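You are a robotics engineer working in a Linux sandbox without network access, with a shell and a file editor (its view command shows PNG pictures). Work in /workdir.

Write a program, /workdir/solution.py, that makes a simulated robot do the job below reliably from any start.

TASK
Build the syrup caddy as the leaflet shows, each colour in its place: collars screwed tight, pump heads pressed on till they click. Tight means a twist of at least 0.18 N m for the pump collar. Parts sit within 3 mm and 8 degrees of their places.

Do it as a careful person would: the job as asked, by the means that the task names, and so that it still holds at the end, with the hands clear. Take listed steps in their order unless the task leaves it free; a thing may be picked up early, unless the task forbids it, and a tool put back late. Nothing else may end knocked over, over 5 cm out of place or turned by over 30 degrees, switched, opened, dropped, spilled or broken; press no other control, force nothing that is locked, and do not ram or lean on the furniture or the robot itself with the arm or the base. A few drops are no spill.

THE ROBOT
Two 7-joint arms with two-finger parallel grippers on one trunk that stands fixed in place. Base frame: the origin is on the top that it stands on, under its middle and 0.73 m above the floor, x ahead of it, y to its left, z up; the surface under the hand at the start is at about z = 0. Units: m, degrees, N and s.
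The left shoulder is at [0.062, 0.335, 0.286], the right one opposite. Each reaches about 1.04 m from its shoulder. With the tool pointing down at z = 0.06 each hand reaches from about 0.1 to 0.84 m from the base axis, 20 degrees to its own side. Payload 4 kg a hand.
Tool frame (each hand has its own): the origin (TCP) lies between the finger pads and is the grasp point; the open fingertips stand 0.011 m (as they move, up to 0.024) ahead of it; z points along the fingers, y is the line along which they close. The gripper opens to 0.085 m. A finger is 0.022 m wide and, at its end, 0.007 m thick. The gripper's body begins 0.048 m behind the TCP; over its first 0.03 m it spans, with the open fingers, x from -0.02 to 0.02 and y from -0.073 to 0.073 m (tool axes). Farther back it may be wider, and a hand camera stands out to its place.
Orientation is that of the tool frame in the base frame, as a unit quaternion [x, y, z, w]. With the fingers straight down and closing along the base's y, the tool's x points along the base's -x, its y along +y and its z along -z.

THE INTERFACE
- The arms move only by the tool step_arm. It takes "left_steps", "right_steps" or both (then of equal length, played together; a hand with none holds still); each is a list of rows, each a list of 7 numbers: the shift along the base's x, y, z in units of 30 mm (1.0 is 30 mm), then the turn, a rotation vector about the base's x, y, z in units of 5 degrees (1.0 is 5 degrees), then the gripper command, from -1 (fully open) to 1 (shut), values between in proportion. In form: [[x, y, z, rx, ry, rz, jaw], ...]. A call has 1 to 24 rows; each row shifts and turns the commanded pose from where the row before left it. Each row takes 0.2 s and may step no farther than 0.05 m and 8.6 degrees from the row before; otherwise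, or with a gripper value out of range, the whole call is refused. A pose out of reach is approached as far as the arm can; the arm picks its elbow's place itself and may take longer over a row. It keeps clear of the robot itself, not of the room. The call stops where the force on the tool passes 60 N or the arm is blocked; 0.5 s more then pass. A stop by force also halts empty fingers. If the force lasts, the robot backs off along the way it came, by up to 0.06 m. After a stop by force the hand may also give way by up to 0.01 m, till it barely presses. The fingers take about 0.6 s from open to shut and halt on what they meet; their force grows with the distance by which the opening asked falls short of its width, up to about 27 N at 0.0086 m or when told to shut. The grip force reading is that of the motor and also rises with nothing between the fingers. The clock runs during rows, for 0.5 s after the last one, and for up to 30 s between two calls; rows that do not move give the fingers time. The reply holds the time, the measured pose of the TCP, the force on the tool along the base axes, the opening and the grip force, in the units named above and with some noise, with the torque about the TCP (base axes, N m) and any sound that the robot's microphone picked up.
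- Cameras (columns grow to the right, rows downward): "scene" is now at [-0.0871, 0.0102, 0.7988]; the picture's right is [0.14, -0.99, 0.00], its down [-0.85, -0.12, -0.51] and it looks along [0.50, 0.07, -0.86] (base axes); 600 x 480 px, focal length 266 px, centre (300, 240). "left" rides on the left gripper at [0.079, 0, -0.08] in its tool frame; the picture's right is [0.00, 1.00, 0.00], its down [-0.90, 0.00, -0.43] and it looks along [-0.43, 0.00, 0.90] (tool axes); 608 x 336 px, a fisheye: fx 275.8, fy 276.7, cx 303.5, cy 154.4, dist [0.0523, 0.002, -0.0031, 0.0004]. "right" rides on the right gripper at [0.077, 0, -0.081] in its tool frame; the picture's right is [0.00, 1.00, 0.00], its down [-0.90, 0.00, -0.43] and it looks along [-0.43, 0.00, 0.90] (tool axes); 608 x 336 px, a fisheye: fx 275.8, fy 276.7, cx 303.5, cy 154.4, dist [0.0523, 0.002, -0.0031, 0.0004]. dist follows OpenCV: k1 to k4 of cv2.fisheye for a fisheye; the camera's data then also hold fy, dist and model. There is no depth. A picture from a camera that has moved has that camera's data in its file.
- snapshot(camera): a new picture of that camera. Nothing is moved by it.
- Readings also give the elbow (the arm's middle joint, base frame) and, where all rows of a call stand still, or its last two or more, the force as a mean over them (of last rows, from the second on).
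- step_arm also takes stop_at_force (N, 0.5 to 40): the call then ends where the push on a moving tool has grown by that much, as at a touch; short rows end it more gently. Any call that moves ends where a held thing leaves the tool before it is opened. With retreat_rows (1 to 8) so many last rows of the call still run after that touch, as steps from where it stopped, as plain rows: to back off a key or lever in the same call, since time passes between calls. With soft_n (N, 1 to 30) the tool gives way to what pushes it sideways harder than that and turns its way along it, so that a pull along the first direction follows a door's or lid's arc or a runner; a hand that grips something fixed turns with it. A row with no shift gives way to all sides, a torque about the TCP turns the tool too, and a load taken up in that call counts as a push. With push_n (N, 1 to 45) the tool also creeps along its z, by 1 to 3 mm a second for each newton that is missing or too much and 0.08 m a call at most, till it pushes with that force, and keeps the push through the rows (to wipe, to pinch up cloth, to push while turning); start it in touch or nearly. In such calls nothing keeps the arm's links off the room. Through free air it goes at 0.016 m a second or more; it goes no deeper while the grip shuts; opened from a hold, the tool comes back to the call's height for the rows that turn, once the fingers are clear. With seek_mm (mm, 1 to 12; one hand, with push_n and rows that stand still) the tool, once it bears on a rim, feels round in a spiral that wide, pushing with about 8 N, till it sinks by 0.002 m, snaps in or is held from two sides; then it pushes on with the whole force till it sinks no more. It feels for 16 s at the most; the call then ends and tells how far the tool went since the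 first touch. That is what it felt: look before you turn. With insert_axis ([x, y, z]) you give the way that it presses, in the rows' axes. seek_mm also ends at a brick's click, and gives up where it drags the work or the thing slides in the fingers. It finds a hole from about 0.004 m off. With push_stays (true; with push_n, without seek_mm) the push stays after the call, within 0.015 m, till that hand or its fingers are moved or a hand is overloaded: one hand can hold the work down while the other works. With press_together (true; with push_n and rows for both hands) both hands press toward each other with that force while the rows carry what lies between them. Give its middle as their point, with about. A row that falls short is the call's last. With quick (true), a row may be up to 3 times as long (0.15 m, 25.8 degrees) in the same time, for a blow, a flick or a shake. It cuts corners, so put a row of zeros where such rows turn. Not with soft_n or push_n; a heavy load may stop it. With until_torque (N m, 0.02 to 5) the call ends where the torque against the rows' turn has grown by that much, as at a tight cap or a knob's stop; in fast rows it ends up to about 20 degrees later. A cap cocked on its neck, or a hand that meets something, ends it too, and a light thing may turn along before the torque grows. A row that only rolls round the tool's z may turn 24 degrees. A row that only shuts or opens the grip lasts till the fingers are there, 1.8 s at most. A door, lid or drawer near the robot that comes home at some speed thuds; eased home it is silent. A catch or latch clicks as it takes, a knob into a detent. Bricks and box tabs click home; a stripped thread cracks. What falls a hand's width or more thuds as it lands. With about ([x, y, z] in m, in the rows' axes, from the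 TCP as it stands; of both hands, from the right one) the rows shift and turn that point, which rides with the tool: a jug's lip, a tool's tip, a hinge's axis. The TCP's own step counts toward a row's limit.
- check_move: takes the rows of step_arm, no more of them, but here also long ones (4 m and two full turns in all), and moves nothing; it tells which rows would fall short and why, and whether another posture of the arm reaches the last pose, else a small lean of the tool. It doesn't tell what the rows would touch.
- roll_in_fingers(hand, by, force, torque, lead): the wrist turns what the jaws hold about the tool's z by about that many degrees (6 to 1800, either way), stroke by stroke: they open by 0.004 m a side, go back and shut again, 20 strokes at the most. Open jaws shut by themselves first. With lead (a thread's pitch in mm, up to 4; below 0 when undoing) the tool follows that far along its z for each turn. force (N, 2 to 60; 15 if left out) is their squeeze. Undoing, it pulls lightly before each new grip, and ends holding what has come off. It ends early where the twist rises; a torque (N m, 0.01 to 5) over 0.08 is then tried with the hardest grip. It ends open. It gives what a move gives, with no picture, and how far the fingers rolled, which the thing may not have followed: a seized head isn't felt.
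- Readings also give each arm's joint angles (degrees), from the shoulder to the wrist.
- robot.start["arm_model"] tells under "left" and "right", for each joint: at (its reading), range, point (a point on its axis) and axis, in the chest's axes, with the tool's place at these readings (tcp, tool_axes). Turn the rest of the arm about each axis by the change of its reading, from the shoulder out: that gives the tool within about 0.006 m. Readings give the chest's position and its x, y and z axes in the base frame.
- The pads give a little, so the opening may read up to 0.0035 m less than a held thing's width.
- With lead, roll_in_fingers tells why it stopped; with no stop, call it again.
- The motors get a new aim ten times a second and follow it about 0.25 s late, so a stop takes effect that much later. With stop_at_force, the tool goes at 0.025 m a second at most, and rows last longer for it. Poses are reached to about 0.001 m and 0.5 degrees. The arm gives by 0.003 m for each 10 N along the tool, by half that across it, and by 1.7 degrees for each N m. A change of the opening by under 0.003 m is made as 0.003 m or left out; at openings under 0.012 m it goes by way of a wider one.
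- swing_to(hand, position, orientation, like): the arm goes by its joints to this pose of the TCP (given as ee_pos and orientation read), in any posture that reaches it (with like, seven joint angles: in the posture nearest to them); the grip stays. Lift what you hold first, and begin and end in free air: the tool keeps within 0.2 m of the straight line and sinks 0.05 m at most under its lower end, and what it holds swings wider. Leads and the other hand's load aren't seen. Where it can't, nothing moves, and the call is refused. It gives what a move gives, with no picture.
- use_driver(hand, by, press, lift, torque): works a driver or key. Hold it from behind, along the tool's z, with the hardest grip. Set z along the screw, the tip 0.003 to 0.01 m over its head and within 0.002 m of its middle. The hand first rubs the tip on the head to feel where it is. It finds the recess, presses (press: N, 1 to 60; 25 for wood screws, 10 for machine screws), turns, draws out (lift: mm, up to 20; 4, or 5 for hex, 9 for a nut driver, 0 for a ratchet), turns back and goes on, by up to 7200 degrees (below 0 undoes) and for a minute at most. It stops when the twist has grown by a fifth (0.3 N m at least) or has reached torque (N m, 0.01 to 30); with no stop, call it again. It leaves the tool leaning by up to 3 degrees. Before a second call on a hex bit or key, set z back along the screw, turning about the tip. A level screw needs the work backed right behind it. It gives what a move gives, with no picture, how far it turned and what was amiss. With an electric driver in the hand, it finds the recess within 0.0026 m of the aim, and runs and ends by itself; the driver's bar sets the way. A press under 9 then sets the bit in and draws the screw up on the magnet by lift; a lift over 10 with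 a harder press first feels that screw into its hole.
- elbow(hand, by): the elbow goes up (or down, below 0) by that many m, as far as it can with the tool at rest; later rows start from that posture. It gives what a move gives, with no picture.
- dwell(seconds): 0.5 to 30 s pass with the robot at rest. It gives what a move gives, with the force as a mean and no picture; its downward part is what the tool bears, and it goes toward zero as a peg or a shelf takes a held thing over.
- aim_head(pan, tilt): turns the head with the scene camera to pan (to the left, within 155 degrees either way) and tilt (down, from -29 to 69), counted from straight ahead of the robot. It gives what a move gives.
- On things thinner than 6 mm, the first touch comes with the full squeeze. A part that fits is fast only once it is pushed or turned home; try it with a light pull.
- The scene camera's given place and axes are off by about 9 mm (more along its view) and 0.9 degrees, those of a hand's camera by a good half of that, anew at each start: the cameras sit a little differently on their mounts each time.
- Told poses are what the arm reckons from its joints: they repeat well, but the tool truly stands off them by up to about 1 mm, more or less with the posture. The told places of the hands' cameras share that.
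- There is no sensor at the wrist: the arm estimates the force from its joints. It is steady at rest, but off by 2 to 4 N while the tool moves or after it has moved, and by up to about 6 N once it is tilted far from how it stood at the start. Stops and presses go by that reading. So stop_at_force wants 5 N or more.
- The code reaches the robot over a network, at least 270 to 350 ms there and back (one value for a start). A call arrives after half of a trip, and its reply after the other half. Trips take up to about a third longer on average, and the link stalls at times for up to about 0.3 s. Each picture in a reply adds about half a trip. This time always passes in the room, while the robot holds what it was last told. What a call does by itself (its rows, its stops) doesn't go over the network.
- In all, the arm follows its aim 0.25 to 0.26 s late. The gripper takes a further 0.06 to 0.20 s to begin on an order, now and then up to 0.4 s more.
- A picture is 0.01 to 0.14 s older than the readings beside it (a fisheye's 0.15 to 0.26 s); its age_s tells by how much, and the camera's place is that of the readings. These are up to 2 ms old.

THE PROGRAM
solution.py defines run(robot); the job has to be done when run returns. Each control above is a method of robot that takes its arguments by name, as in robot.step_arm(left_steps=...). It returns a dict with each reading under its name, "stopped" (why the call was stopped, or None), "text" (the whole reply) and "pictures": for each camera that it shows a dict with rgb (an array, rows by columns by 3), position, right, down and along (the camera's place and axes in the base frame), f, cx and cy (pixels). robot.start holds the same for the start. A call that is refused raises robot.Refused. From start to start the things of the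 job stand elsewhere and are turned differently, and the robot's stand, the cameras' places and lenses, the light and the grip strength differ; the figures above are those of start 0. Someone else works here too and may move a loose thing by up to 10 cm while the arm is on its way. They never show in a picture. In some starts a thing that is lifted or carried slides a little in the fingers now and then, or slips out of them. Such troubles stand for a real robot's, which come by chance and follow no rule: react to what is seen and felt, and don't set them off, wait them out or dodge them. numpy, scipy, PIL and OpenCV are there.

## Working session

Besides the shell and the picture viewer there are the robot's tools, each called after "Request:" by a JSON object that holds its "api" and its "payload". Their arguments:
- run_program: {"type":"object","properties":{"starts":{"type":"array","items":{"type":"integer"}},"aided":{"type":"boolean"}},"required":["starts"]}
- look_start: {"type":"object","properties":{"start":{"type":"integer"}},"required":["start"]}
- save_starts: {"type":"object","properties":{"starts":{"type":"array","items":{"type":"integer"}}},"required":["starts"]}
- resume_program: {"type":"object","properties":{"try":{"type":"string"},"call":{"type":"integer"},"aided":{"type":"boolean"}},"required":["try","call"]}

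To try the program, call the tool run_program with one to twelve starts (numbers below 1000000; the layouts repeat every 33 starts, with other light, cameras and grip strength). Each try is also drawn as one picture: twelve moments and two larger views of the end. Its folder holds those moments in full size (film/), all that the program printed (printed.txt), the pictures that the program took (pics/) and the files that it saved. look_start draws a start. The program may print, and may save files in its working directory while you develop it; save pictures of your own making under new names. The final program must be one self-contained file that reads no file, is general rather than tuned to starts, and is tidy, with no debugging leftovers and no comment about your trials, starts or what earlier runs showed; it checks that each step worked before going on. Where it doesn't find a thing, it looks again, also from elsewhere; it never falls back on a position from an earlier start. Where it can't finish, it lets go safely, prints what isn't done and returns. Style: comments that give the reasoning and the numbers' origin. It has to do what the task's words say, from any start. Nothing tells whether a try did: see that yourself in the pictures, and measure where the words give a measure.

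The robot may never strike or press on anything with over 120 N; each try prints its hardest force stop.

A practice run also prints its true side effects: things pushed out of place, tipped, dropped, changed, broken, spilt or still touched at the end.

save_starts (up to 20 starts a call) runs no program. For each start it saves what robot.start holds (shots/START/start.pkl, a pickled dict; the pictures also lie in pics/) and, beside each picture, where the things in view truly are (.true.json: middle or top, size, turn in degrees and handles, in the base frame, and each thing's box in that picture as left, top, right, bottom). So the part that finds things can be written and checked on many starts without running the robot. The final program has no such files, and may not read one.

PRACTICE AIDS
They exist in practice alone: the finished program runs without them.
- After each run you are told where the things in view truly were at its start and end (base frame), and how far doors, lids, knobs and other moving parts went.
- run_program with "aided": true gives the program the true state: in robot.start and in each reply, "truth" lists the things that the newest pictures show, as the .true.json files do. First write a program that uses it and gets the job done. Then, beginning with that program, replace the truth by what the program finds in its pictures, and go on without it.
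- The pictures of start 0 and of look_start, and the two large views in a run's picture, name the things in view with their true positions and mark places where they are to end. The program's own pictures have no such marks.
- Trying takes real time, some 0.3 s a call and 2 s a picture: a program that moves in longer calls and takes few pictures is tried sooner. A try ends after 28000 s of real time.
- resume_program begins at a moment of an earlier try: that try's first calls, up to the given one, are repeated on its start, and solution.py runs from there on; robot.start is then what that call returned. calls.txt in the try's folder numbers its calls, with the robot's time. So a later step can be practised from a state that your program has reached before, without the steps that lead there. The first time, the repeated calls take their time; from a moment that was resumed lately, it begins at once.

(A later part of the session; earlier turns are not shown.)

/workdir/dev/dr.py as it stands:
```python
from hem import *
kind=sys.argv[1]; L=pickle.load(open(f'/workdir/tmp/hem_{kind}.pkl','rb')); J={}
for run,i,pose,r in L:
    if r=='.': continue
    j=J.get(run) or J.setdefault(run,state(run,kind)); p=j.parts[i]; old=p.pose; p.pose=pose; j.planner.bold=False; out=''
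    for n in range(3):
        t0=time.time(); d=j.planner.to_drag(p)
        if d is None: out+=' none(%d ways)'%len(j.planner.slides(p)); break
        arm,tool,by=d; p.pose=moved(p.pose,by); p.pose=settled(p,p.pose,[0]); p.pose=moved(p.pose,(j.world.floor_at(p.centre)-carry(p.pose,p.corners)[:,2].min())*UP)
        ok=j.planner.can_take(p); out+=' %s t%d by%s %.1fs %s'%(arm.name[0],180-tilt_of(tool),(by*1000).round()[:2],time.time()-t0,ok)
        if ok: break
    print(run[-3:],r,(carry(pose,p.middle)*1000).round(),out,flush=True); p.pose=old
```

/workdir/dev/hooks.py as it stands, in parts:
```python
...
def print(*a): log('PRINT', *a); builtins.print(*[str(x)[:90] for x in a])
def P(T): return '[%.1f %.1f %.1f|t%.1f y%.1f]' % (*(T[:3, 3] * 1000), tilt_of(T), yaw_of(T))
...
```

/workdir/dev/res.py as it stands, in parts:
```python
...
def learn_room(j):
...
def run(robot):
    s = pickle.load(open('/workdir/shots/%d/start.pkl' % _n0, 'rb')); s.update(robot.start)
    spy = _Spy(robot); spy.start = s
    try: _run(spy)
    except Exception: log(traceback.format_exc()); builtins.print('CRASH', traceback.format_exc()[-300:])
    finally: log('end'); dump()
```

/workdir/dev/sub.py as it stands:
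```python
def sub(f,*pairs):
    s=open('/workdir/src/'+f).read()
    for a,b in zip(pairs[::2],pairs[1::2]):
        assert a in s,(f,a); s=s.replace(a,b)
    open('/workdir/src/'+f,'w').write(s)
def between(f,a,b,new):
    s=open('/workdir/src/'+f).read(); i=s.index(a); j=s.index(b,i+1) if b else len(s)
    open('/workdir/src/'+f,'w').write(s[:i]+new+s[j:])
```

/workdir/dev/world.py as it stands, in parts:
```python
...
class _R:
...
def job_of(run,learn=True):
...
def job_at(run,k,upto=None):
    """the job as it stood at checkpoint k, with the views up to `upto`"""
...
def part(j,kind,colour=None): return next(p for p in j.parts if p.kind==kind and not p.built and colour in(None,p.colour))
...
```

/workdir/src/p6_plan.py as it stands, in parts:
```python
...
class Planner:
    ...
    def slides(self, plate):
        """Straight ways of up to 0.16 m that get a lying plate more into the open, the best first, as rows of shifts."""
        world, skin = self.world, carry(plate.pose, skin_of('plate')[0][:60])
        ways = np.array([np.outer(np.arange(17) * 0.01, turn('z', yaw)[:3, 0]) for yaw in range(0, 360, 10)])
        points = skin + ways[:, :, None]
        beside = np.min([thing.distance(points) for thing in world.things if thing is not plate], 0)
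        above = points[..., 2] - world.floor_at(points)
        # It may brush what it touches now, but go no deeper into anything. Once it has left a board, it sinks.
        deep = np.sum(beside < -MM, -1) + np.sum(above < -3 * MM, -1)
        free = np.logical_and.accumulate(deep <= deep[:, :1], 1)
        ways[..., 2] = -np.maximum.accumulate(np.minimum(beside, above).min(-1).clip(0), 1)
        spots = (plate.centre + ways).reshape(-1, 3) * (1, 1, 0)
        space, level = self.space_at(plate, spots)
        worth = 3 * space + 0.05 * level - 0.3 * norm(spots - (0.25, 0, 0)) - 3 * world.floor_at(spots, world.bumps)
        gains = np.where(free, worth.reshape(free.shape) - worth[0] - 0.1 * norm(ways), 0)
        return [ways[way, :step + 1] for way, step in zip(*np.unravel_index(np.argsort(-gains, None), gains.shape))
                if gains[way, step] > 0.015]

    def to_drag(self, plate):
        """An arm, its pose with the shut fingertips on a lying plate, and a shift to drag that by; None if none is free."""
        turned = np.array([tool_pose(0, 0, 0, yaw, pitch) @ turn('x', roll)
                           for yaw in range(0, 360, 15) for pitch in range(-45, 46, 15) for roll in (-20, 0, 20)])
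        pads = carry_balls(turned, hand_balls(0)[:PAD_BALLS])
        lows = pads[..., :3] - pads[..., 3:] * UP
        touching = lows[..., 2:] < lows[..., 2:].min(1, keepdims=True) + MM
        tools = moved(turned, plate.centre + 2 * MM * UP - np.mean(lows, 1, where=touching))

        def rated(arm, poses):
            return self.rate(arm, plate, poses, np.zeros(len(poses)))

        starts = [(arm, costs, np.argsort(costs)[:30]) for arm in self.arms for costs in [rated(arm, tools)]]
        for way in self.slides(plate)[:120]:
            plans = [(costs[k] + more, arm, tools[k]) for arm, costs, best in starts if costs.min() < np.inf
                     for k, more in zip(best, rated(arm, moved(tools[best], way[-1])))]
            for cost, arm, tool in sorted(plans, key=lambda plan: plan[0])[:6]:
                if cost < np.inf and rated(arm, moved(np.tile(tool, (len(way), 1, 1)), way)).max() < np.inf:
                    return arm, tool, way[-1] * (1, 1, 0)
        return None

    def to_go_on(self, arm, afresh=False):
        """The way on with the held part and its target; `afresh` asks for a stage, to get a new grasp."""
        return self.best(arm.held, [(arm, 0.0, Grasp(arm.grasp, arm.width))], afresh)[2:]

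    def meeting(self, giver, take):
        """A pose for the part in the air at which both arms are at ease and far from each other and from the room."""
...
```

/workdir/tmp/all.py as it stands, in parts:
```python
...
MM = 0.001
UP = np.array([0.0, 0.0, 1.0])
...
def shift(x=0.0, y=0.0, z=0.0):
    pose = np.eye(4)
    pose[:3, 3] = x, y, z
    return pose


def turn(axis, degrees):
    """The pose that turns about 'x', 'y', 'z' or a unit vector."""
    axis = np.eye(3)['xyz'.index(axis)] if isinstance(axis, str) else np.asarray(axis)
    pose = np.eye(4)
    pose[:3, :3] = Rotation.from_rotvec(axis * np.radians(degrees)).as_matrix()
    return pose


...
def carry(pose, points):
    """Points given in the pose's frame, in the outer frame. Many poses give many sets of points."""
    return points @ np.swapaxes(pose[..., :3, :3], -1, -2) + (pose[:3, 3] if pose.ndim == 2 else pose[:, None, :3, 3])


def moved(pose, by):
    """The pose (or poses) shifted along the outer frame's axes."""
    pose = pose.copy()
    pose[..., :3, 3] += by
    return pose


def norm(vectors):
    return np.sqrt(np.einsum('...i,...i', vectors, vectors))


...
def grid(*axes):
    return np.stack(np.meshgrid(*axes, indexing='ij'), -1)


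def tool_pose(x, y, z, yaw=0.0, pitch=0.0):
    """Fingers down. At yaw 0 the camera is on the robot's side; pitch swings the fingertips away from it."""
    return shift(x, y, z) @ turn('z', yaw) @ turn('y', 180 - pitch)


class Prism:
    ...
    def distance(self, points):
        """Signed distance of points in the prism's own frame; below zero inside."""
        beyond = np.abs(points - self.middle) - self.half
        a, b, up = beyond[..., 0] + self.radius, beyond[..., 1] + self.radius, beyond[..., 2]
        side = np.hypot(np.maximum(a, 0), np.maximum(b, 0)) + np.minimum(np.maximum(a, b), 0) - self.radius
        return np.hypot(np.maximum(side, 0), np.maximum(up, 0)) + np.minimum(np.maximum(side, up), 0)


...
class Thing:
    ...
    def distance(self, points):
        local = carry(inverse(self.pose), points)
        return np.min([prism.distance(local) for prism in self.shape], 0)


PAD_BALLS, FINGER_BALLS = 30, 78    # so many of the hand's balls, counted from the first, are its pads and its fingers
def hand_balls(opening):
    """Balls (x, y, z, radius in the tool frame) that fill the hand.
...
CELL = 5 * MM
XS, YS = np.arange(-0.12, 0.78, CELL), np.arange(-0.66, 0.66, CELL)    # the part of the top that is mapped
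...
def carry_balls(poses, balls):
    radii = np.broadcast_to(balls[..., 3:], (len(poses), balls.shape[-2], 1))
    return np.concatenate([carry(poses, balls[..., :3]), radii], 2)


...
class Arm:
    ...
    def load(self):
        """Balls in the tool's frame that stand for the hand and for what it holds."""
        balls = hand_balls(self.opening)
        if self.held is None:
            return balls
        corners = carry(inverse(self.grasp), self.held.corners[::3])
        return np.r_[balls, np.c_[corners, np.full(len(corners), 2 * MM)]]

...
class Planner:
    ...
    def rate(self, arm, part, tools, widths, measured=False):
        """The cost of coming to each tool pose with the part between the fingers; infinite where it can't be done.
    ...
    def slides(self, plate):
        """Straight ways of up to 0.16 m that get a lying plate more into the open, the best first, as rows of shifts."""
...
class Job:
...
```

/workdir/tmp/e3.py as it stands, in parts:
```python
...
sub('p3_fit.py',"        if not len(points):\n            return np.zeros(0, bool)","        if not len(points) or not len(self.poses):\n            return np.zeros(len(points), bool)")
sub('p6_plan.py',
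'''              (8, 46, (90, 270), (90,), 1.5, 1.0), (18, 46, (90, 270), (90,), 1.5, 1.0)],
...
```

```bash
cd /workdir; W=150 sh dev/L 040_start221 1970 9999 'swing_to|    fit|look_at|  search| st ' | head -30; cd dev; cat > t2.py <<'E'
from hem import *
j,D=job_at('040_start221',1); p=part(j,'plate','mango'); pl=j.planner; w=j.world
print(P(p.pose),[(t.kind,round(t.distance(p.centre)*1000)) for t in w.things if t.distance(p.centre)<.08])
S=pl.slides(p); print(len(S),[(s[-1]*1000).round().tolist() for s in S[:8]])
turned = np.array([tool_pose(0, 0, 0, yaw, pitch) @ turn('x', roll) for yaw in range(0, 360, 15) for pitch in range(-45, 46, 15) for roll in (-20, 0, 20)])
pads = carry_balls(turned, hand_balls(0)[:PAD_BALLS]); lows = pads[..., :3] - pads[..., 3:] * UP
touching = lows[..., 2:] < lows[..., 2:].min(1, keepdims=True) + MM
tools = moved(turned, p.centre + 2 * MM * UP - np.mean(lows, 1, where=touching))
for a in j.arms: print(a.name,np.isfinite(pl.rate(a,p,tools,np.zeros(len(tools)))).sum())
c=p.centre; i,k=np.rint((c[0]-XS[0])/CELL).astype(int),np.rint((c[1]-YS[0])/CELL).astype(int)
for r in range(i+8,i-9,-1): print(''.join('#' if w.floor[r,q] else '+' if w.bumps[r,q] else 'o' if p.distance(np.array([XS[r],YS[q],.002]))<0 else '.' for q in range(k+12,k-13,-1)))
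E
python3 t2.py; cat ../tmp/s5.py | head -30; cat ../tmp/two.sh
```

```text
1970 149 st r {1} [601.8 -292.3 76.8|t179.8 y-85.4] F [1.5, -0.5, 0.5] w 0.0507 
1974 150 st r {13, sf: 9} [602.0 -292.5 27.8|t179.5 y-85.4] F [0.6, -0.2, -0.1] w 0.0504 
1975 151 st r {1} [602.1 -292.5 28.0|t179.6 y-85.4] F [0.6, -0.2, -0.1] w 0.0435 
1977 152 st r {8, sf: 5} [602.9 -292.6 22.5|t179.8 y-84.9] F [-0.6, -0.7, 3.1] w 0.0435 
1979 153 st r {1} [602.8 -292.2 23.8|t179.7 y-84.9] F [0.5, -0.9, 4.8] w 0.036 
1982 154 st r {11} [602.3 -292.7 220.9|t179.9 y-84.9] F [1.4, -0.7, -0.2] w 0.036 
1982 = measure_held (right) -> v63 [619.6 -291.9 200.3|t90.1 y-85.4] ERR[-0.3  0.6  0.2] true t90 y-85.0 inhand [0.7 -17.3 20.6|t89.9 y0.5]
1982 = to_go_on (right) -> (pass G(0, 25, 90)) 
1982 > hand_over (right G(0, 25, 90))
1989 = measure_held (right) -> v64 [359.0 -24.2 359.6|t29.8 y-175.7] ERR[-0.3  0.6  0.2] true t30 y-177.0 inhand [1.7 -17.4 21.2|t90.0 y0.0]
1992 158 st l {1} [350.2 310.1 660.0|t145.1 y-0.0] F [-0.9, 0.0, -1.2] w 0.0603 
2001 160 st l {19, sf: 9} [354.9 -0.4 389.5|t125.1 y91.1] F [-2.6, 0.8, -1.4] w 0.0603 
2002 161 st l {1, sf: 9} [356.1 0.2 390.8|t125.2 y90.6] F [-3.1, 0.4, -1.8] w 0.0603 
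2003 162 st l {1, sf: 9} [356.1 -0.6 389.5|t125.0 y91.2] F [-3.2, 0.1, -1.4] w 0.0603 
2005 163 st l {1} [355.7 -0.5 389.8|t125.0 y91.2] F [-2.9, -0.2, -1.5] w 0.0459 
2007 164 st r {1} [359.9 -34.1 385.1|t119.6 y-177.3] F [-0.2, 0.7, -1.9] w 0.0501 
2008 165 st r {4} [360.7 -78.0 410.6|t119.6 y-177.4] F [-1.2, 0.8, -1.2] w 0.0501 
2009 166 st r {1} [360.3 -100.7 422.2|t119.7 y-177.3] F [-1.1, 1.1, -1.4] w 0.0501 
2018 = measure_held (left) -> v65 [359.1 -25.3 360.4|t31.0 y-176.0] ERR[-0.3 -0.1  1.8] true t30 y-177.0 inhand [9.7 0.4 37.2|t156.0 y-89.3]
2018 = to_go_on (left) -> (build [339.7 -0.2 14.0|t0.1 y-90.0]) 
2018 > insert (left [339.7 -0.2 14.0|t0.1 y-90.0] True)
2038 172 st l {24, sf: 12} [333.4 -0.2 98.1|t156.0 y-179.2] F [-0.9, -0.5, -0.6] w 0.0459 
2039 173 st l {3, sf: 12} [333.6 0.1 80.5|t156.0 y-179.2] F [-0.9, -0.8, -2.0] w 0.0459 
2039 = measure_held (left) -> v66 [335.3 1.5 39.7|t1.6 y-87.6] ERR[-5.1  1.2  5.7] true t0 y-89.0 inhand [15.0 1.6 37.9|t157.3 y-91.1]
2039 = measure_seat (mango plate v66) -> [340.1 -0.2 14.0|t0.1 y-89.8] caddy [380.1 -0.1 1.0|t0.1 y-89.8] ERR[ 0.1 -0.1  0.5] true t0 y-90.0
2043 175 st l {3, sf: 12} [338.4 -1.3 72.2|t157.3 y178.8] F [-3.2, -0.2, 7.2] w 0.0459 
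2044 176 st l {1, sf: 12} [339.0 -1.3 71.9|t157.5 y178.9] F [-3.2, 1.1, 11.8] w 0.0459 
2045 177 st l {1, sf: 12} [339.9 -1.6 71.4|t156.7 y179.1] F [-1.1, 0.2, 14.6] w 0.0459 
2047 178 st l {8, sf: 8} [340.7 -1.4 70.9|t157.1 y179.1] F [-1.1, -1.1, 1.7] w 0.0459 stopped in row 3 (left hand): the force on the tool changed by a
2047 = lower (left [340.1 -0.2 14.0|t0.1 y-89.8] 0.009 8) -> None high 16.1
[558.4 -216.3 2.6|t90.0 y-76.4] [('leaflet', 9), ('easel', 34), ('tube', 54), ('plate', -2)]
116 [[45.0, -78.0, -1.0], [40.0, -69.0, -1.0], [50.0, -87.0, -1.0], [64.0, -77.0, -1.0], [38.0, -103.0, -1.0], [55.0, -95.0, -1.0], [71.0, -84.0, -1.0], [41.0, -113.0, -1.0]]
left 0
right 0
.........................
.........................
.........................
.........................
.............ooo.........
.........oooooooo........
.......oooooooooo........
........ooooooooo........
........ooooooooo........
........oooooooooo.......
........ooooooooo++++++++
..++++++++++++++++#######
..+######################
..+######################
..+######################
..++#####################
...+#####################
import sys; sys.path.insert(0,'/workdir/dev')
from off import *
ims=[];E={}
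for n in [int(a) for a in sys.argv[1:]] or sorted(RUNS):
    V,sp=views_of(n); W=World(); W.views=V; t=time.time()
    W.read_leaflet(sp); W.map_room()
    c=Thing('caddy','metal'); c.pose,sh=W.find_caddy(c,V); W.things.append(c); W.caddy=c; t=time.time()
    parts=[Thing('bottle',k) for k in COLOURS]+[Thing('pump','white') for k in COLOURS]+[Thing('head',k) for k in COLOURS]+[Thing('plate',k) for k in COLOURS]+[Thing('collar','black') for k in COLOURS]
    out=[]
    for p in parts:
        p.pose,sh=W.find_part(p,V)
        if p.pose is None: out.append(f'{p} NONE'); continue
        W.things.append(p)
        if p.kind=='pump': W.things.append(Thing('tube','grey',p.pose.copy()))
        if p.kind=='plate': W.things.append(Thing('stand','black',p.pose.copy()))
        e,dy,ti,tt=err(p,ALLT[n]); E.setdefault(p.kind,[]).append(np.r_[e,dy,ti-tt,sh])
        if norm(e)>5.5 or abs(dy)>8 or abs(ti-tt)>10:
            out.append(f'{p} e{e.round(0)} dy{dy:.0f} tilt {ti:.0f}/{tt} sh{sh:.2f}')
            for v in W.best_views(p,p.centre,V,2): im=crop(v,p,W,k=3,r=35) if p.kind!='bottle' else crop(v,p,W,k=1,r=105); cv2.putText(im,f'{n} {p}',(2,12),0,.45,(255,255,0)); ims.append(im)
    print(n,round(time.time()-t,1),' | '.join(out))
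for k in E: A=np.array(E[k]); print(k,'med',np.median(A,0).round(2),'mad',np.median(abs(A-np.median(A,0)),0).round(2),'min share',np.sort(A[:,5])[:4].round(2))

export OMP_NUM_THREADS=1 OPENBLAS_NUM_THREADS=1
python3 $1 0 1 2 4 5 6 8 11 > tmp/o1 2>&1 & python3 $1 12 13 15 20 24 27 29 30 > tmp/o2 2>&1; wait; cat tmp/o1 tmp/o2
```

```bash
cd /workdir/dev; python3 - <<'E'
from sub import *
between('p6_plan.py','    def to_drag(self, plate):','    def to_go_on(self','''    def to_drag(self, plate):
        """An arm, its pose with the shut fingertips on a lying plate and a shift to drag it by, if there is a way."""
        turned = np.array([tool_pose(0, 0, 0, yaw, pitch) @ turn('x', roll)
                           for yaw in range(0, 360, 15) for pitch in range(-45, 46, 15) for roll in (-20, 0, 20)])
        pads = carry_balls(turned, hand_balls(0)[:PAD_BALLS])
        lows = pads[..., :3] - pads[..., 3:] * UP
        tips = np.mean(lows, 1, where=lows[..., 2:] < lows[..., 2:].min(1, keepdims=True) + MM)
        # Pressed off its middle, a plate may swivel or tip; so that comes second.
        spots = carry(plate.pose, plate.middle + np.r_[[0 * UP], grid([-13, 13], [0], [-8, 8]).reshape(-1, 3)] * MM)
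        tools = np.concatenate([moved(turned, spot + 2 * MM * UP - tips) for spot in spots])
        off_middle = np.arange(len(tools)) >= len(turned)

        def rated(arm, poses):
            return self.rate(arm, plate, poses, np.zeros(len(poses)))

        starts = [(arm, rated(arm, tools) + off_middle) for arm in self.arms]
        starts = [(arm, costs, np.argsort(costs)[:40]) for arm, costs in starts if costs.min() < np.inf]
        for way in self.slides(plate)[:120]:
            plans = [(costs[k] + more, arm, tools[k]) for arm, costs, best in starts
                     for k, more in zip(best, rated(arm, moved(tools[best], way[-1])))]
            for cost, arm, tool in sorted(plans, key=lambda plan: plan[0])[:6]:
                if cost < np.inf and rated(arm, moved(np.tile(tool, (len(way), 1, 1)), way)).max() < np.inf:
                    return arm, tool, way[-1] * (1, 1, 0)
        return None

''')
sub('p6_plan.py','"""Straight ways of up to 0.16 m that get a lying plate more into the open, the best first, as rows of shifts."""','"""Straight ways of up to 0.16 m that get a lying plate more into the open, the best first, in steps."""')
E
cat >> t2.py <<'E'
t0=time.time(); d=pl.to_drag(p); print(d[0].name,P(d[1]),d[2],time.time()-t0)
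E
python3 t2.py | tail -1; python3 dr.py plate
cat > reg.py <<'E'
"""survey regression on the dumps: errors against the truth"""
from world import *
for run in sys.argv[1:]:
    j,D=job_of(run) if False else (None,None)
    D=load(run); n=int(run.split('start')[1]); r=M.__dict__['Job']; 
    from world import _R
    rb=_R(); rb.start=pickle.load(open('/workdir/shots/%d/start.pkl'%(n%33),'rb')); j=Job(rb); w=j.world; w.views=D['V'][:18]
    for v in w.views: v.camera.mount=shift()
    j.survey=lambda arm,aside=0:[v for v in w.views if v.camera is w.views[0 if arm.name=='left' else 9].camera]
    t0=time.time(); j.learn_room(); c=D['cks'][0]; out=[]
    for kind,colour,pose,shape,seat,built,fast,sure,since,i in c['things']:
        if i>=0 or kind=='caddy':
            cand=[t for t in w.things if t.kind==kind and t.colour==colour]; old=Thing(kind,colour,pose)
            t=min(cand,key=lambda t:norm(t.centre-old.centre),default=None)
            if t is None or norm(t.centre-old.centre)>.004 or t.sure!=sure: out.append(f'{old} {sure} {P(pose)} -> '+(f'{t.sure} {P(t.pose)}' if t else 'none'))
    print(run,'%.0fs'%(time.time()-t0),'floor diff',int((w.floor!=D['floor']).sum()),'bumps',int((abs(w.bumps-D['bumps'])>.003).sum()),'rear bumps',int((w.bumps[:30]>0).sum()),np.round(np.subtract(w.walls,c['walls']),3),*out,flush=True)
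E
export OMP_NUM_THREADS=1 OPENBLAS_NUM_THREADS=1; (nohup python3 reg.py $(cd ../runs; ls -d 019_* 020_*) 018_start39 018_start41 018_start68 018_start71 018_start76 018_start77 018_start80 018_start82 018_start83 018_start84 018_start85 > ../tmp/reg1.txt 2>&1 &); cd ..; sh dev/mk.sh dev/res.py
```

```text
right [551.8 -231.3 29.7|t180.0 y-120.0] [ 0.045      -0.07794229 -0.        ] 2.5375373363494873
135 b [ 300. -193.   11.]  l t0 by[-54.  45.] 28.9s True
135 b [ 277. -290.   11.]  l t0 by[-123.  103.] 4.0s True
137 N [ 445. -183.   11.]  l t0 by[ 38. 103.] 4.9s True
140 N [ 399. -117.   11.]  l t0 by[ 38. 103.] 4.6s True
140 b [243. -96.   8.]  l t24 by[-58.  69.] 4.9s True
145 b [ 458. -330.   11.]  r t0 by[-19.  23.] 4.8s True
145 b [ 448. -221.   11.]  r t0 by[40. 69.] 4.8s True
150 b [ 328. -198.   11.]  l t0 by[-80. 139.] 6.8s True
150 N [ 304. -243.   11.]  l t0 by[16. 89.] 3.6s True
150 b [ 404. -180.   11.]  r t14 by[-139.   80.] 7.3s True
150 N [ 303. -213.   11.]  l t0 by[-55. 150.] 6.2s True
2566 solution.py
```

Request:
{"api": "resume_program", "payload": {"try": "037_start201", "call": 374, "aided": true}}

```text
start 201: the program ran to its end; ended at 1665 s after 164 calls; force stops 0; side effects: none; picture: runs/041_start201/film.png
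truly, at the start (base frame, m): syrup caddy middle [0.354, 0.02, 0.023], turned -105.0 degrees; lime pump bottle middle [0.238, 0.435, 0.053], turned -179.0 degrees; syrup pump middle [0.254, -0.215, 0.078], turned -90.0 degrees; lime name plate middle [0.34, -0.334, 0.027], turned -90.0 degrees; mango pump bottle middle [0.438, 0.417, 0.062], turned 32.0 degrees; syrup pump middle [0.34, -0.215, 0.078], turned -90.0 degrees; mango name plate middle [0.426, -0.334, 0.027], turned -90.0 degrees; ginger pump bottle middle [0.349, 0.398, 0.062], turned -10.0 degrees; syrup pump middle [0.426, -0.215, 0.078], turned -90.0 degrees; ginger name plate middle [0.254, -0.334, 0.027], turned -90.0 degrees; pump collar middle [0.286, 0.228, 0.02], turned -168.0 degrees; pump head middle [0.495, -0.393, 0.012], turned 75.0 degrees; pump collar middle [0.428, 0.327, 0.02], turned -77.0 degrees; pump head middle [0.108, -0.175, 0.012], turned 66.0 degrees; pump head middle [0.339, -0.272, 0.021], turned -90.0 degrees; caddy leaflet middle [0.595, 0.0, 0.133], turned -90.0 degrees
truly, at the end (base frame, m): syrup caddy middle [0.354, 0.02, 0.023], turned -105.0 degrees; lime pump bottle middle [0.392, 0.101, 0.066], turned 75.0 degrees; lime name plate middle [0.337, 0.115, 0.031], turned 75.0 degrees; mango pump bottle middle [0.369, 0.015, 0.066], turned -15.0 degrees; syrup pump middle [0.369, 0.015, 0.092], turned -29.0 degrees; mango name plate middle [0.315, 0.03, 0.031], turned 75.0 degrees; ginger pump bottle middle [0.347, -0.07, 0.066], turned -15.0 degrees; syrup pump middle [0.392, 0.101, 0.092], turned -92.0 degrees; ginger name plate middle [0.293, -0.055, 0.031], turned 76.0 degrees; pump collar middle [0.369, 0.015, 0.116], turned 74.0 degrees; pump head middle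 [0.379, 0.105, 0.162], turned -105.0 degrees; pump collar middle [0.392, 0.101, 0.116], turned -94.0 degrees; pump head middle [0.357, 0.018, 0.162], turned -103.0 degrees; pump collar middle [0.347, -0.07, 0.116], turned -132.0 degrees; pump head middle [0.334, -0.066, 0.162], turned -104.0 degrees
Trying again: no free way for the right arm.
Trying again: no free way for the right arm.
Trying again: no free way for the right arm.
The caddy is built.
```

```bash
cd /workdir; cat tmp/reg1.txt | cut -c1-260; W=170 sh dev/L 041_start201 1250 1520 '    fit|  search|  st [lr] .*sf' | grep -v "sw r" | head -70
```

```text
019_start132 52s floor diff 0 bumps 0 rear bumps 0 [0. 0.]
019_start133 52s floor diff 0 bumps 0 rear bumps 0 [0. 0.]
019_start134 51s floor diff 0 bumps 0 rear bumps 0 [0. 0.] mango plate True [478.8 -367.9 9.0|t0.1 y93.9] -> False [481.3 -367.2 8.9|t0.1 y102.2]
019_start135 46s floor diff 0 bumps 0 rear bumps 0 [0. 0.]
019_start136 48s floor diff 0 bumps 0 rear bumps 0 [0. 0.] mango head True [317.3 -478.7 1.2|t0.3 y85.9] -> False [317.4 -479.8 0.7|t0.0 y86.4] mango plate True [425.8 -379.2 10.0|t0.0 y88.6] -> False [428.7 -378.3 9.0|t0.1 y97.3]
019_start137 46s floor diff 0 bumps 0 rear bumps 0 [0. 0.]
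019_start138 49s floor diff 0 bumps 0 rear bumps 0 [0. 0.]
019_start139 49s floor diff 0 bumps 0 rear bumps 0 [0. 0.]
019_start140 51s floor diff 0 bumps 0 rear bumps 0 [0. 0.]
019_start141 48s floor diff 0 bumps 0 rear bumps 0 [0. 0.] mango plate True [474.2 -334.5 9.1|t0.0 y90.0] -> False [474.6 -334.1 9.2|t0.1 y91.8]
019_start142 51s floor diff 0 bumps 0 rear bumps 0 [0. 0.]
019_start143 60s floor diff 0 bumps 0 rear bumps 0 [0. 0.]
020_start144 51s floor diff 0 bumps 0 rear bumps 0 [0. 0.]
020_start145 57s floor diff 0 bumps 0 rear bumps 0 [0. 0.] mango plate True [479.8 -378.5 9.3|t0.1 y88.5] -> False [483.0 -378.4 8.9|t0.2 y96.8]
020_start146 44s floor diff 0 bumps 0 rear bumps 0 [0. 0.]
020_start147 41s floor diff 0 bumps 0 rear bumps 0 [0. 0.] mango plate True [425.5 -382.6 9.5|t0.1 y90.1] -> False [429.9 -390.5 45.0|t180.0 y-87.7]
020_start148 41s floor diff 0 bumps 0 rear bumps 0 [0. 0.]
020_start149 36s floor diff 0 bumps 0 rear bumps 0 [0. 0.]
020_start150 42s floor diff 0 bumps 0 rear bumps 0 [0. 0.] black collar True [440.2 347.6 9.0|t0.1 y-0.7] -> True [387.3 408.4 9.2|t29.3 y-3.5]
1256 = recognise (mango head True [ 0.0959 -0.1704  0.0125]) -> 0.5684 [-22.3 -296.7 10.1|t76.7 y-176.7] ERR[-0.2 -4.3 -2.6] true t180 y79.0
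1256 > look_at ([-0.0237 -0.2855  0.0128])
1294 = recognise (mango head True [ 0.0959 -0.1704  0.0125]) -> 0.6519 [-24.3 -285.2 23.9|t179.8 y168.9] ERR[-1.1 -0.8  0.4] true t180 y79.0
1294 > find (mango plate)
1294 > look_at ([ 0.4275 -0.3335  0.027 ])
1314 = recognise (mango plate True [ 0.4275 -0.3335  0.027 ]) -> 0.5106 [424.9 -333.9 9.0|t0.0 y89.9] ERR[-0.1  0.1 -0. ] true t0 y-90.0
1314 = is_stuck (mango head) -> False 
1314 = is_stuck (mango head) -> False 
1314 = in_the_way (mango head ()) -> None 
1314 = to_pick (mango head) -> (right G(3, 220, 45)) 
1325 41 st r {1} [375.0 -424.5 215.0|t150.1 y-119.9] F [1.0, 1.2, 1.0] w 0.0355 
1326 42 st r {1} [374.5 -424.4 225.5|t150.1 y-119.9] F [-0.4, 1.5, -0.5] w 0.0355 
1326 ! build_in (mango head) no free way for the right arm
1326 PRINT Trying again: no free way for the right arm.
1326 CK 1 call 42
1326 > build_in (mango head)
1326 = is_stuck (mango head) -> False 
1326 = is_stuck (mango head) -> False 
1326 = in_the_way (mango head ()) -> None 
1326 = to_pick (mango head) -> (right G(3, 220, 45)) 
1335 43 st r {1} [374.7 -424.4 225.3|t150.2 y-119.9] F [-0.3, 1.6, -0.7] w 0.0355 
1335 ! build_in (mango head) no free way for the right arm
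1335 PRINT Trying again: no free way for the right arm.
1335 CK 2 call 43
1335 > build_in (mango head)
1335 = is_stuck (mango head) -> False 
1335 = is_stuck (mango head) -> False 
1335 = in_the_way (mango head ()) -> None 
1335 = to_pick (mango head) -> (right G(3, 220, 45)) 
1343 44 st r {1} [374.7 -424.4 225.3|t150.2 y-119.9] F [-0.4, 1.6, -0.7] w 0.0355 
1343 ! build_in (mango head) no free way for the right arm
1343 PRINT Trying again: no free way for the right arm.
1343 CK 3 call 44
1343 > build_in (mango head)
1343 = is_stuck (mango head) -> False 
1343 = is_stuck (mango head) -> False 
1343 = in_the_way (mango head ()) -> None 
1343 = to_pick (mango head) -> (right G(3, 220, 45)) 
1351 45 st r {1} [374.7 -424.4 225.3|t150.2 y-119.9] F [-0.3, 1.5, -0.7] w 0.0355 
1374 49 st r {24, sf: 12} [-48.5 -248.8 83.2|t139.8 y124.1] F [-1.3, -1.9, 1.9] w 0.0355 
1375 50 st r {1, sf: 12} [-48.7 -248.5 76.9|t139.5 y123.9] F [-1.0, -2.0, 1.5] w 0.0355 
1375 = confirm (mango head v31) -> True [-24.1 -285.4 24.0|t179.6 y167.8] ERR[-0.8 -0.7  0.5] true t180 y79.0
1380 52 st r {1} [-47.7 -248.2 76.4|t140.0 y123.2] F [-1.1, -1.9, 1.5] w 0.0355 
1383 53 st r {13, sf: 9} [-30.7 -275.3 37.5|t139.4 y122.9] F [0.2, -2.1, 3.1] w 0.0355 
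1385 54 st r {1} [-30.7 -275.2 37.9|t139.4 y122.9] F [0.0, -2.3, 4.2] w 0.0215 
1388 55 st r {11} [-30.9 -275.1 239.2|t139.5 y122.8] F [-0.4, 0.1, 2.2] w 0.0215 
1388 = measure_held (right) -> v32 [-24.3 -285.6 225.6|t179.5 y168.2] ERR[-0.  -0.   1.1] true t179 y79.0 inhand [-0.6 -0.1 18.4|t40.2 y-53.1]
1388 = to_go_on (right) -> (pass G(0, 345, 330)) 
1388 > hand_over (right G(0, 345, 330))
1410 = measure_held (right) -> v33 [360.2 -20.1 360.1|t78.8 y-108.1] ERR[-0.2 -0.7  0.1] true t79 y-17.0 inhand [-0.5 -0.4 18.5|t40.4 y-54.0]
1412 60 st l {1} [349.9 309.6 659.5|t145.0 y0.1] F [-2.0, 1.3, 0.3] w 0.0414 
1417 61 sw l [378.2 75.4 399.0|t114.0 y23.3] F [-2.0, 0.9, 0.0] w 0.0414 
1422 62 st l {19, sf: 9} [366.4 7.0 368.5|t114.1 y23.3] F [-0.8, 3.3, -0.2] w 0.0414 
1423 63 st l {1} [366.6 7.2 368.9|t114.0 y22.8] F [-0.5, 3.0, -0.9] w 0.0278 
1425 64 st r {1} [364.2 -37.1 366.4|t107.5 y26.6] F [4.7, 0.2, 0.8] w 0.0355 
1426 65 st r {4} [373.4 -83.9 381.4|t107.5 y26.6] F [4.9, 0.5, -1.2] w 0.0355 
1427 66 st r {1} [377.8 -107.3 388.5|t107.5 y26.5] F [4.2, 0.3, -1.8] w 0.0355 
1433 = measure_held (left) -> v34 [360.0 -20.3 360.6|t78.7 y-113.1] ERR[-0.6 -0.9  0.6] true t79 y-17.0 inhand [-4.4 0.8 29.1|t165.0 y149.9]
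1433 = to_go_on (left) -> (build [369.3 15.9 151.9|t0.1 y165.2]) 
1433 > insert (left [369.3 15.9 151.9|t0.1 y165.2] True)
1439 69 sw l [367.3 19.0 231.2|t164.7 y-43.9] F [-1.6, 2.0, -1.1] w 0.0278 
1440 70 st l {1, sf: 12} [368.0 18.6 226.0|t164.9 y-44.1] F [-2.1, 0.8, 0.7] w 0.0278 
1440 = measure_held (left) -> v35 [370.1 16.2 196.7|t0.4 y165.1] ERR[-0.6  0.5 -0.8] true t1 y-104.0 inhand [-4.6 0.5 29.1|t165.1 y150.0]
1440 = measure_seat (mango head v35) -> [369.3 16.2 151.9|t0.1 y165.4] caddy [354.0 19.5 0.9|t0.1 y-104.6] ERR[-0.1 -0.4  0.4] true t0 y-105.0
1443 72 st l {5, sf: 12} [367.1 19.2 197.0|t164.9 y-44.1] F [-1.0, 1.6, -0.4] w 0.0278 
1445 73 st l {8, sf: 6} [367.5 17.9 187.5|t165.1 y-44.0] F [-1.0, 3.6, 1.0] w 0.0278 stopped in row 7 (left hand): the force on the tool changed by as much as was asked; 
1447 74 st l {4, sf: 6} [367.3 17.6 186.5|t165.0 y-43.4] F [-2.4, 2.1, 0.2] w 0.0278 stopped in row 4 (left hand): the force on the tool changed by as much as was asked; 
1448 75 st l {4, sf: 6} [367.3 18.2 184.7|t164.8 y-43.5] F [-1.1, -0.1, 1.2] w 0.0278 stopped in row 4 (left hand): the force on the tool changed by as much as was asked;
1448 = lower (left [369.3 16.2 151.9|t0.1 y165.4] 0.01 6) -> None high 3.5
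1466 76 st l {2, 'push_n': 20, 'seek_mm': 4, 'insert_axis': [0, 0, -1]} [370.5 20.5 183.8|t164.7 y-43.3] F [-3.9, 0.6, 9.2] w 0.0278 
```

```bash
cd /workdir/dev; export OMP_NUM_THREADS=1 OPENBLAS_NUM_THREADS=1; cat > t3.py <<'E'
from world import *
from world import _R
for run in sys.argv[1:]:
    D=load(run); n=int(run.split('start')[1]); rb=_R(); rb.start=pickle.load(open('/workdir/shots/%d/start.pkl'%(n%33),'rb')); j=Job(rb); w=j.world; w.views=D['V'][:18]
    for v in w.views: v.camera.mount=shift()
    j.survey=lambda arm,aside=0:[v for v in w.views if v.camera is w.views[0 if arm.name=='left' else 9].camera]
    sp=w.spots
    def spots(p,*a):
        r=sp(p,*a)
        if (r[:4,0]<.03).any(): print('   ',p,(r[:6,:2]*1000).round().astype(int).tolist())
        return r
    w.spots=spots; j.learn_room(); print(run,[(str(p),P(p.pose),p.sure) for p in j.parts if p.kind=='collar'],flush=True)
E
python3 t3.py 020_start150 020_start147 019_start136; cut -c1-260 ../tmp/reg1.txt | tail -n +20
```

```text
    black collar [[390, 420], [260, 65], [60, -5], [-85, -190], [20, -455], [-75, 5]]
    black collar [[260, 65], [60, -5], [-85, -190], [20, -455], [-75, 5], [440, 360]]
    black collar [[60, -5], [-85, -190], [20, -455], [-75, 5], [440, 360], [425, 150]]
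020_start150 [('black collar', '[387.3 408.4 9.2|t29.3 y-3.5]', np.True_), ('black collar', '[257.0 61.6 0.7|t0.1 y3.4]', np.True_), ('black collar', '[36.9 -451.7 17.9|t90.0 y92.0]', np.False_)]
    white pump [[105, -495], [290, 80], [0, -320], [-40, 350], [-15, -385], [310, -165]]
    white pump [[105, -495], [290, 80], [0, -320], [-40, 350], [-15, -385], [310, -165]]
    white pump [[105, -495], [290, 80], [0, -320], [-40, 350], [-15, -385], [310, -165]]
    black collar [[155, 165], [440, -90], [435, 90], [-70, 0], [45, 440], [535, 440]]
    black collar [[440, -90], [435, 90], [-70, 0], [45, 440], [535, 440], [360, -160]]
    black collar [[435, 90], [-70, 0], [45, 440], [535, 440], [360, -160], [275, 440]]
020_start147 [('black collar', '[152.7 164.2 0.2|t0.1 y-1.5]', np.True_), ('black collar', '[439.5 -90.9 0.1|t0.1 y-2.1]', np.True_), ('black collar', '[432.1 90.6 0.1|t0.1 y2.5]', np.True_)]
    white pump [[110, -495], [310, 70], [-20, -390], [390, 0], [370, 50], [310, -5]]
    white pump [[110, -495], [310, 70], [-20, -390], [390, 0], [370, 50], [310, -5]]
    white pump [[110, -495], [310, 70], [-20, -390], [390, 0], [370, 50], [310, -5]]
    black collar [[220, 400], [60, 0], [235, -20], [-80, 0], [40, 440], [385, -165]]
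    black collar [[60, 0], [235, -20], [-80, 0], [40, 440], [385, -165], [375, 70]]
019_start136 [('black collar', '[508.7 288.5 -0.8|t0.0 y3.0]', np.True_), ('black collar', '[221.4 400.3 -0.3|t0.0 y2.6]', np.True_), ('black collar', '[234.0 -20.9 -0.4|t0.1 y-4.9]', np.True_)]
020_start151 41s floor diff 0 bumps 0 rear bumps 0 [0. 0.]
020_start152 45s floor diff 0 bumps 0 rear bumps 0 [0. 0.]
020_start153 47s floor diff 0 bumps 0 rear bumps 0 [0. 0.]
```

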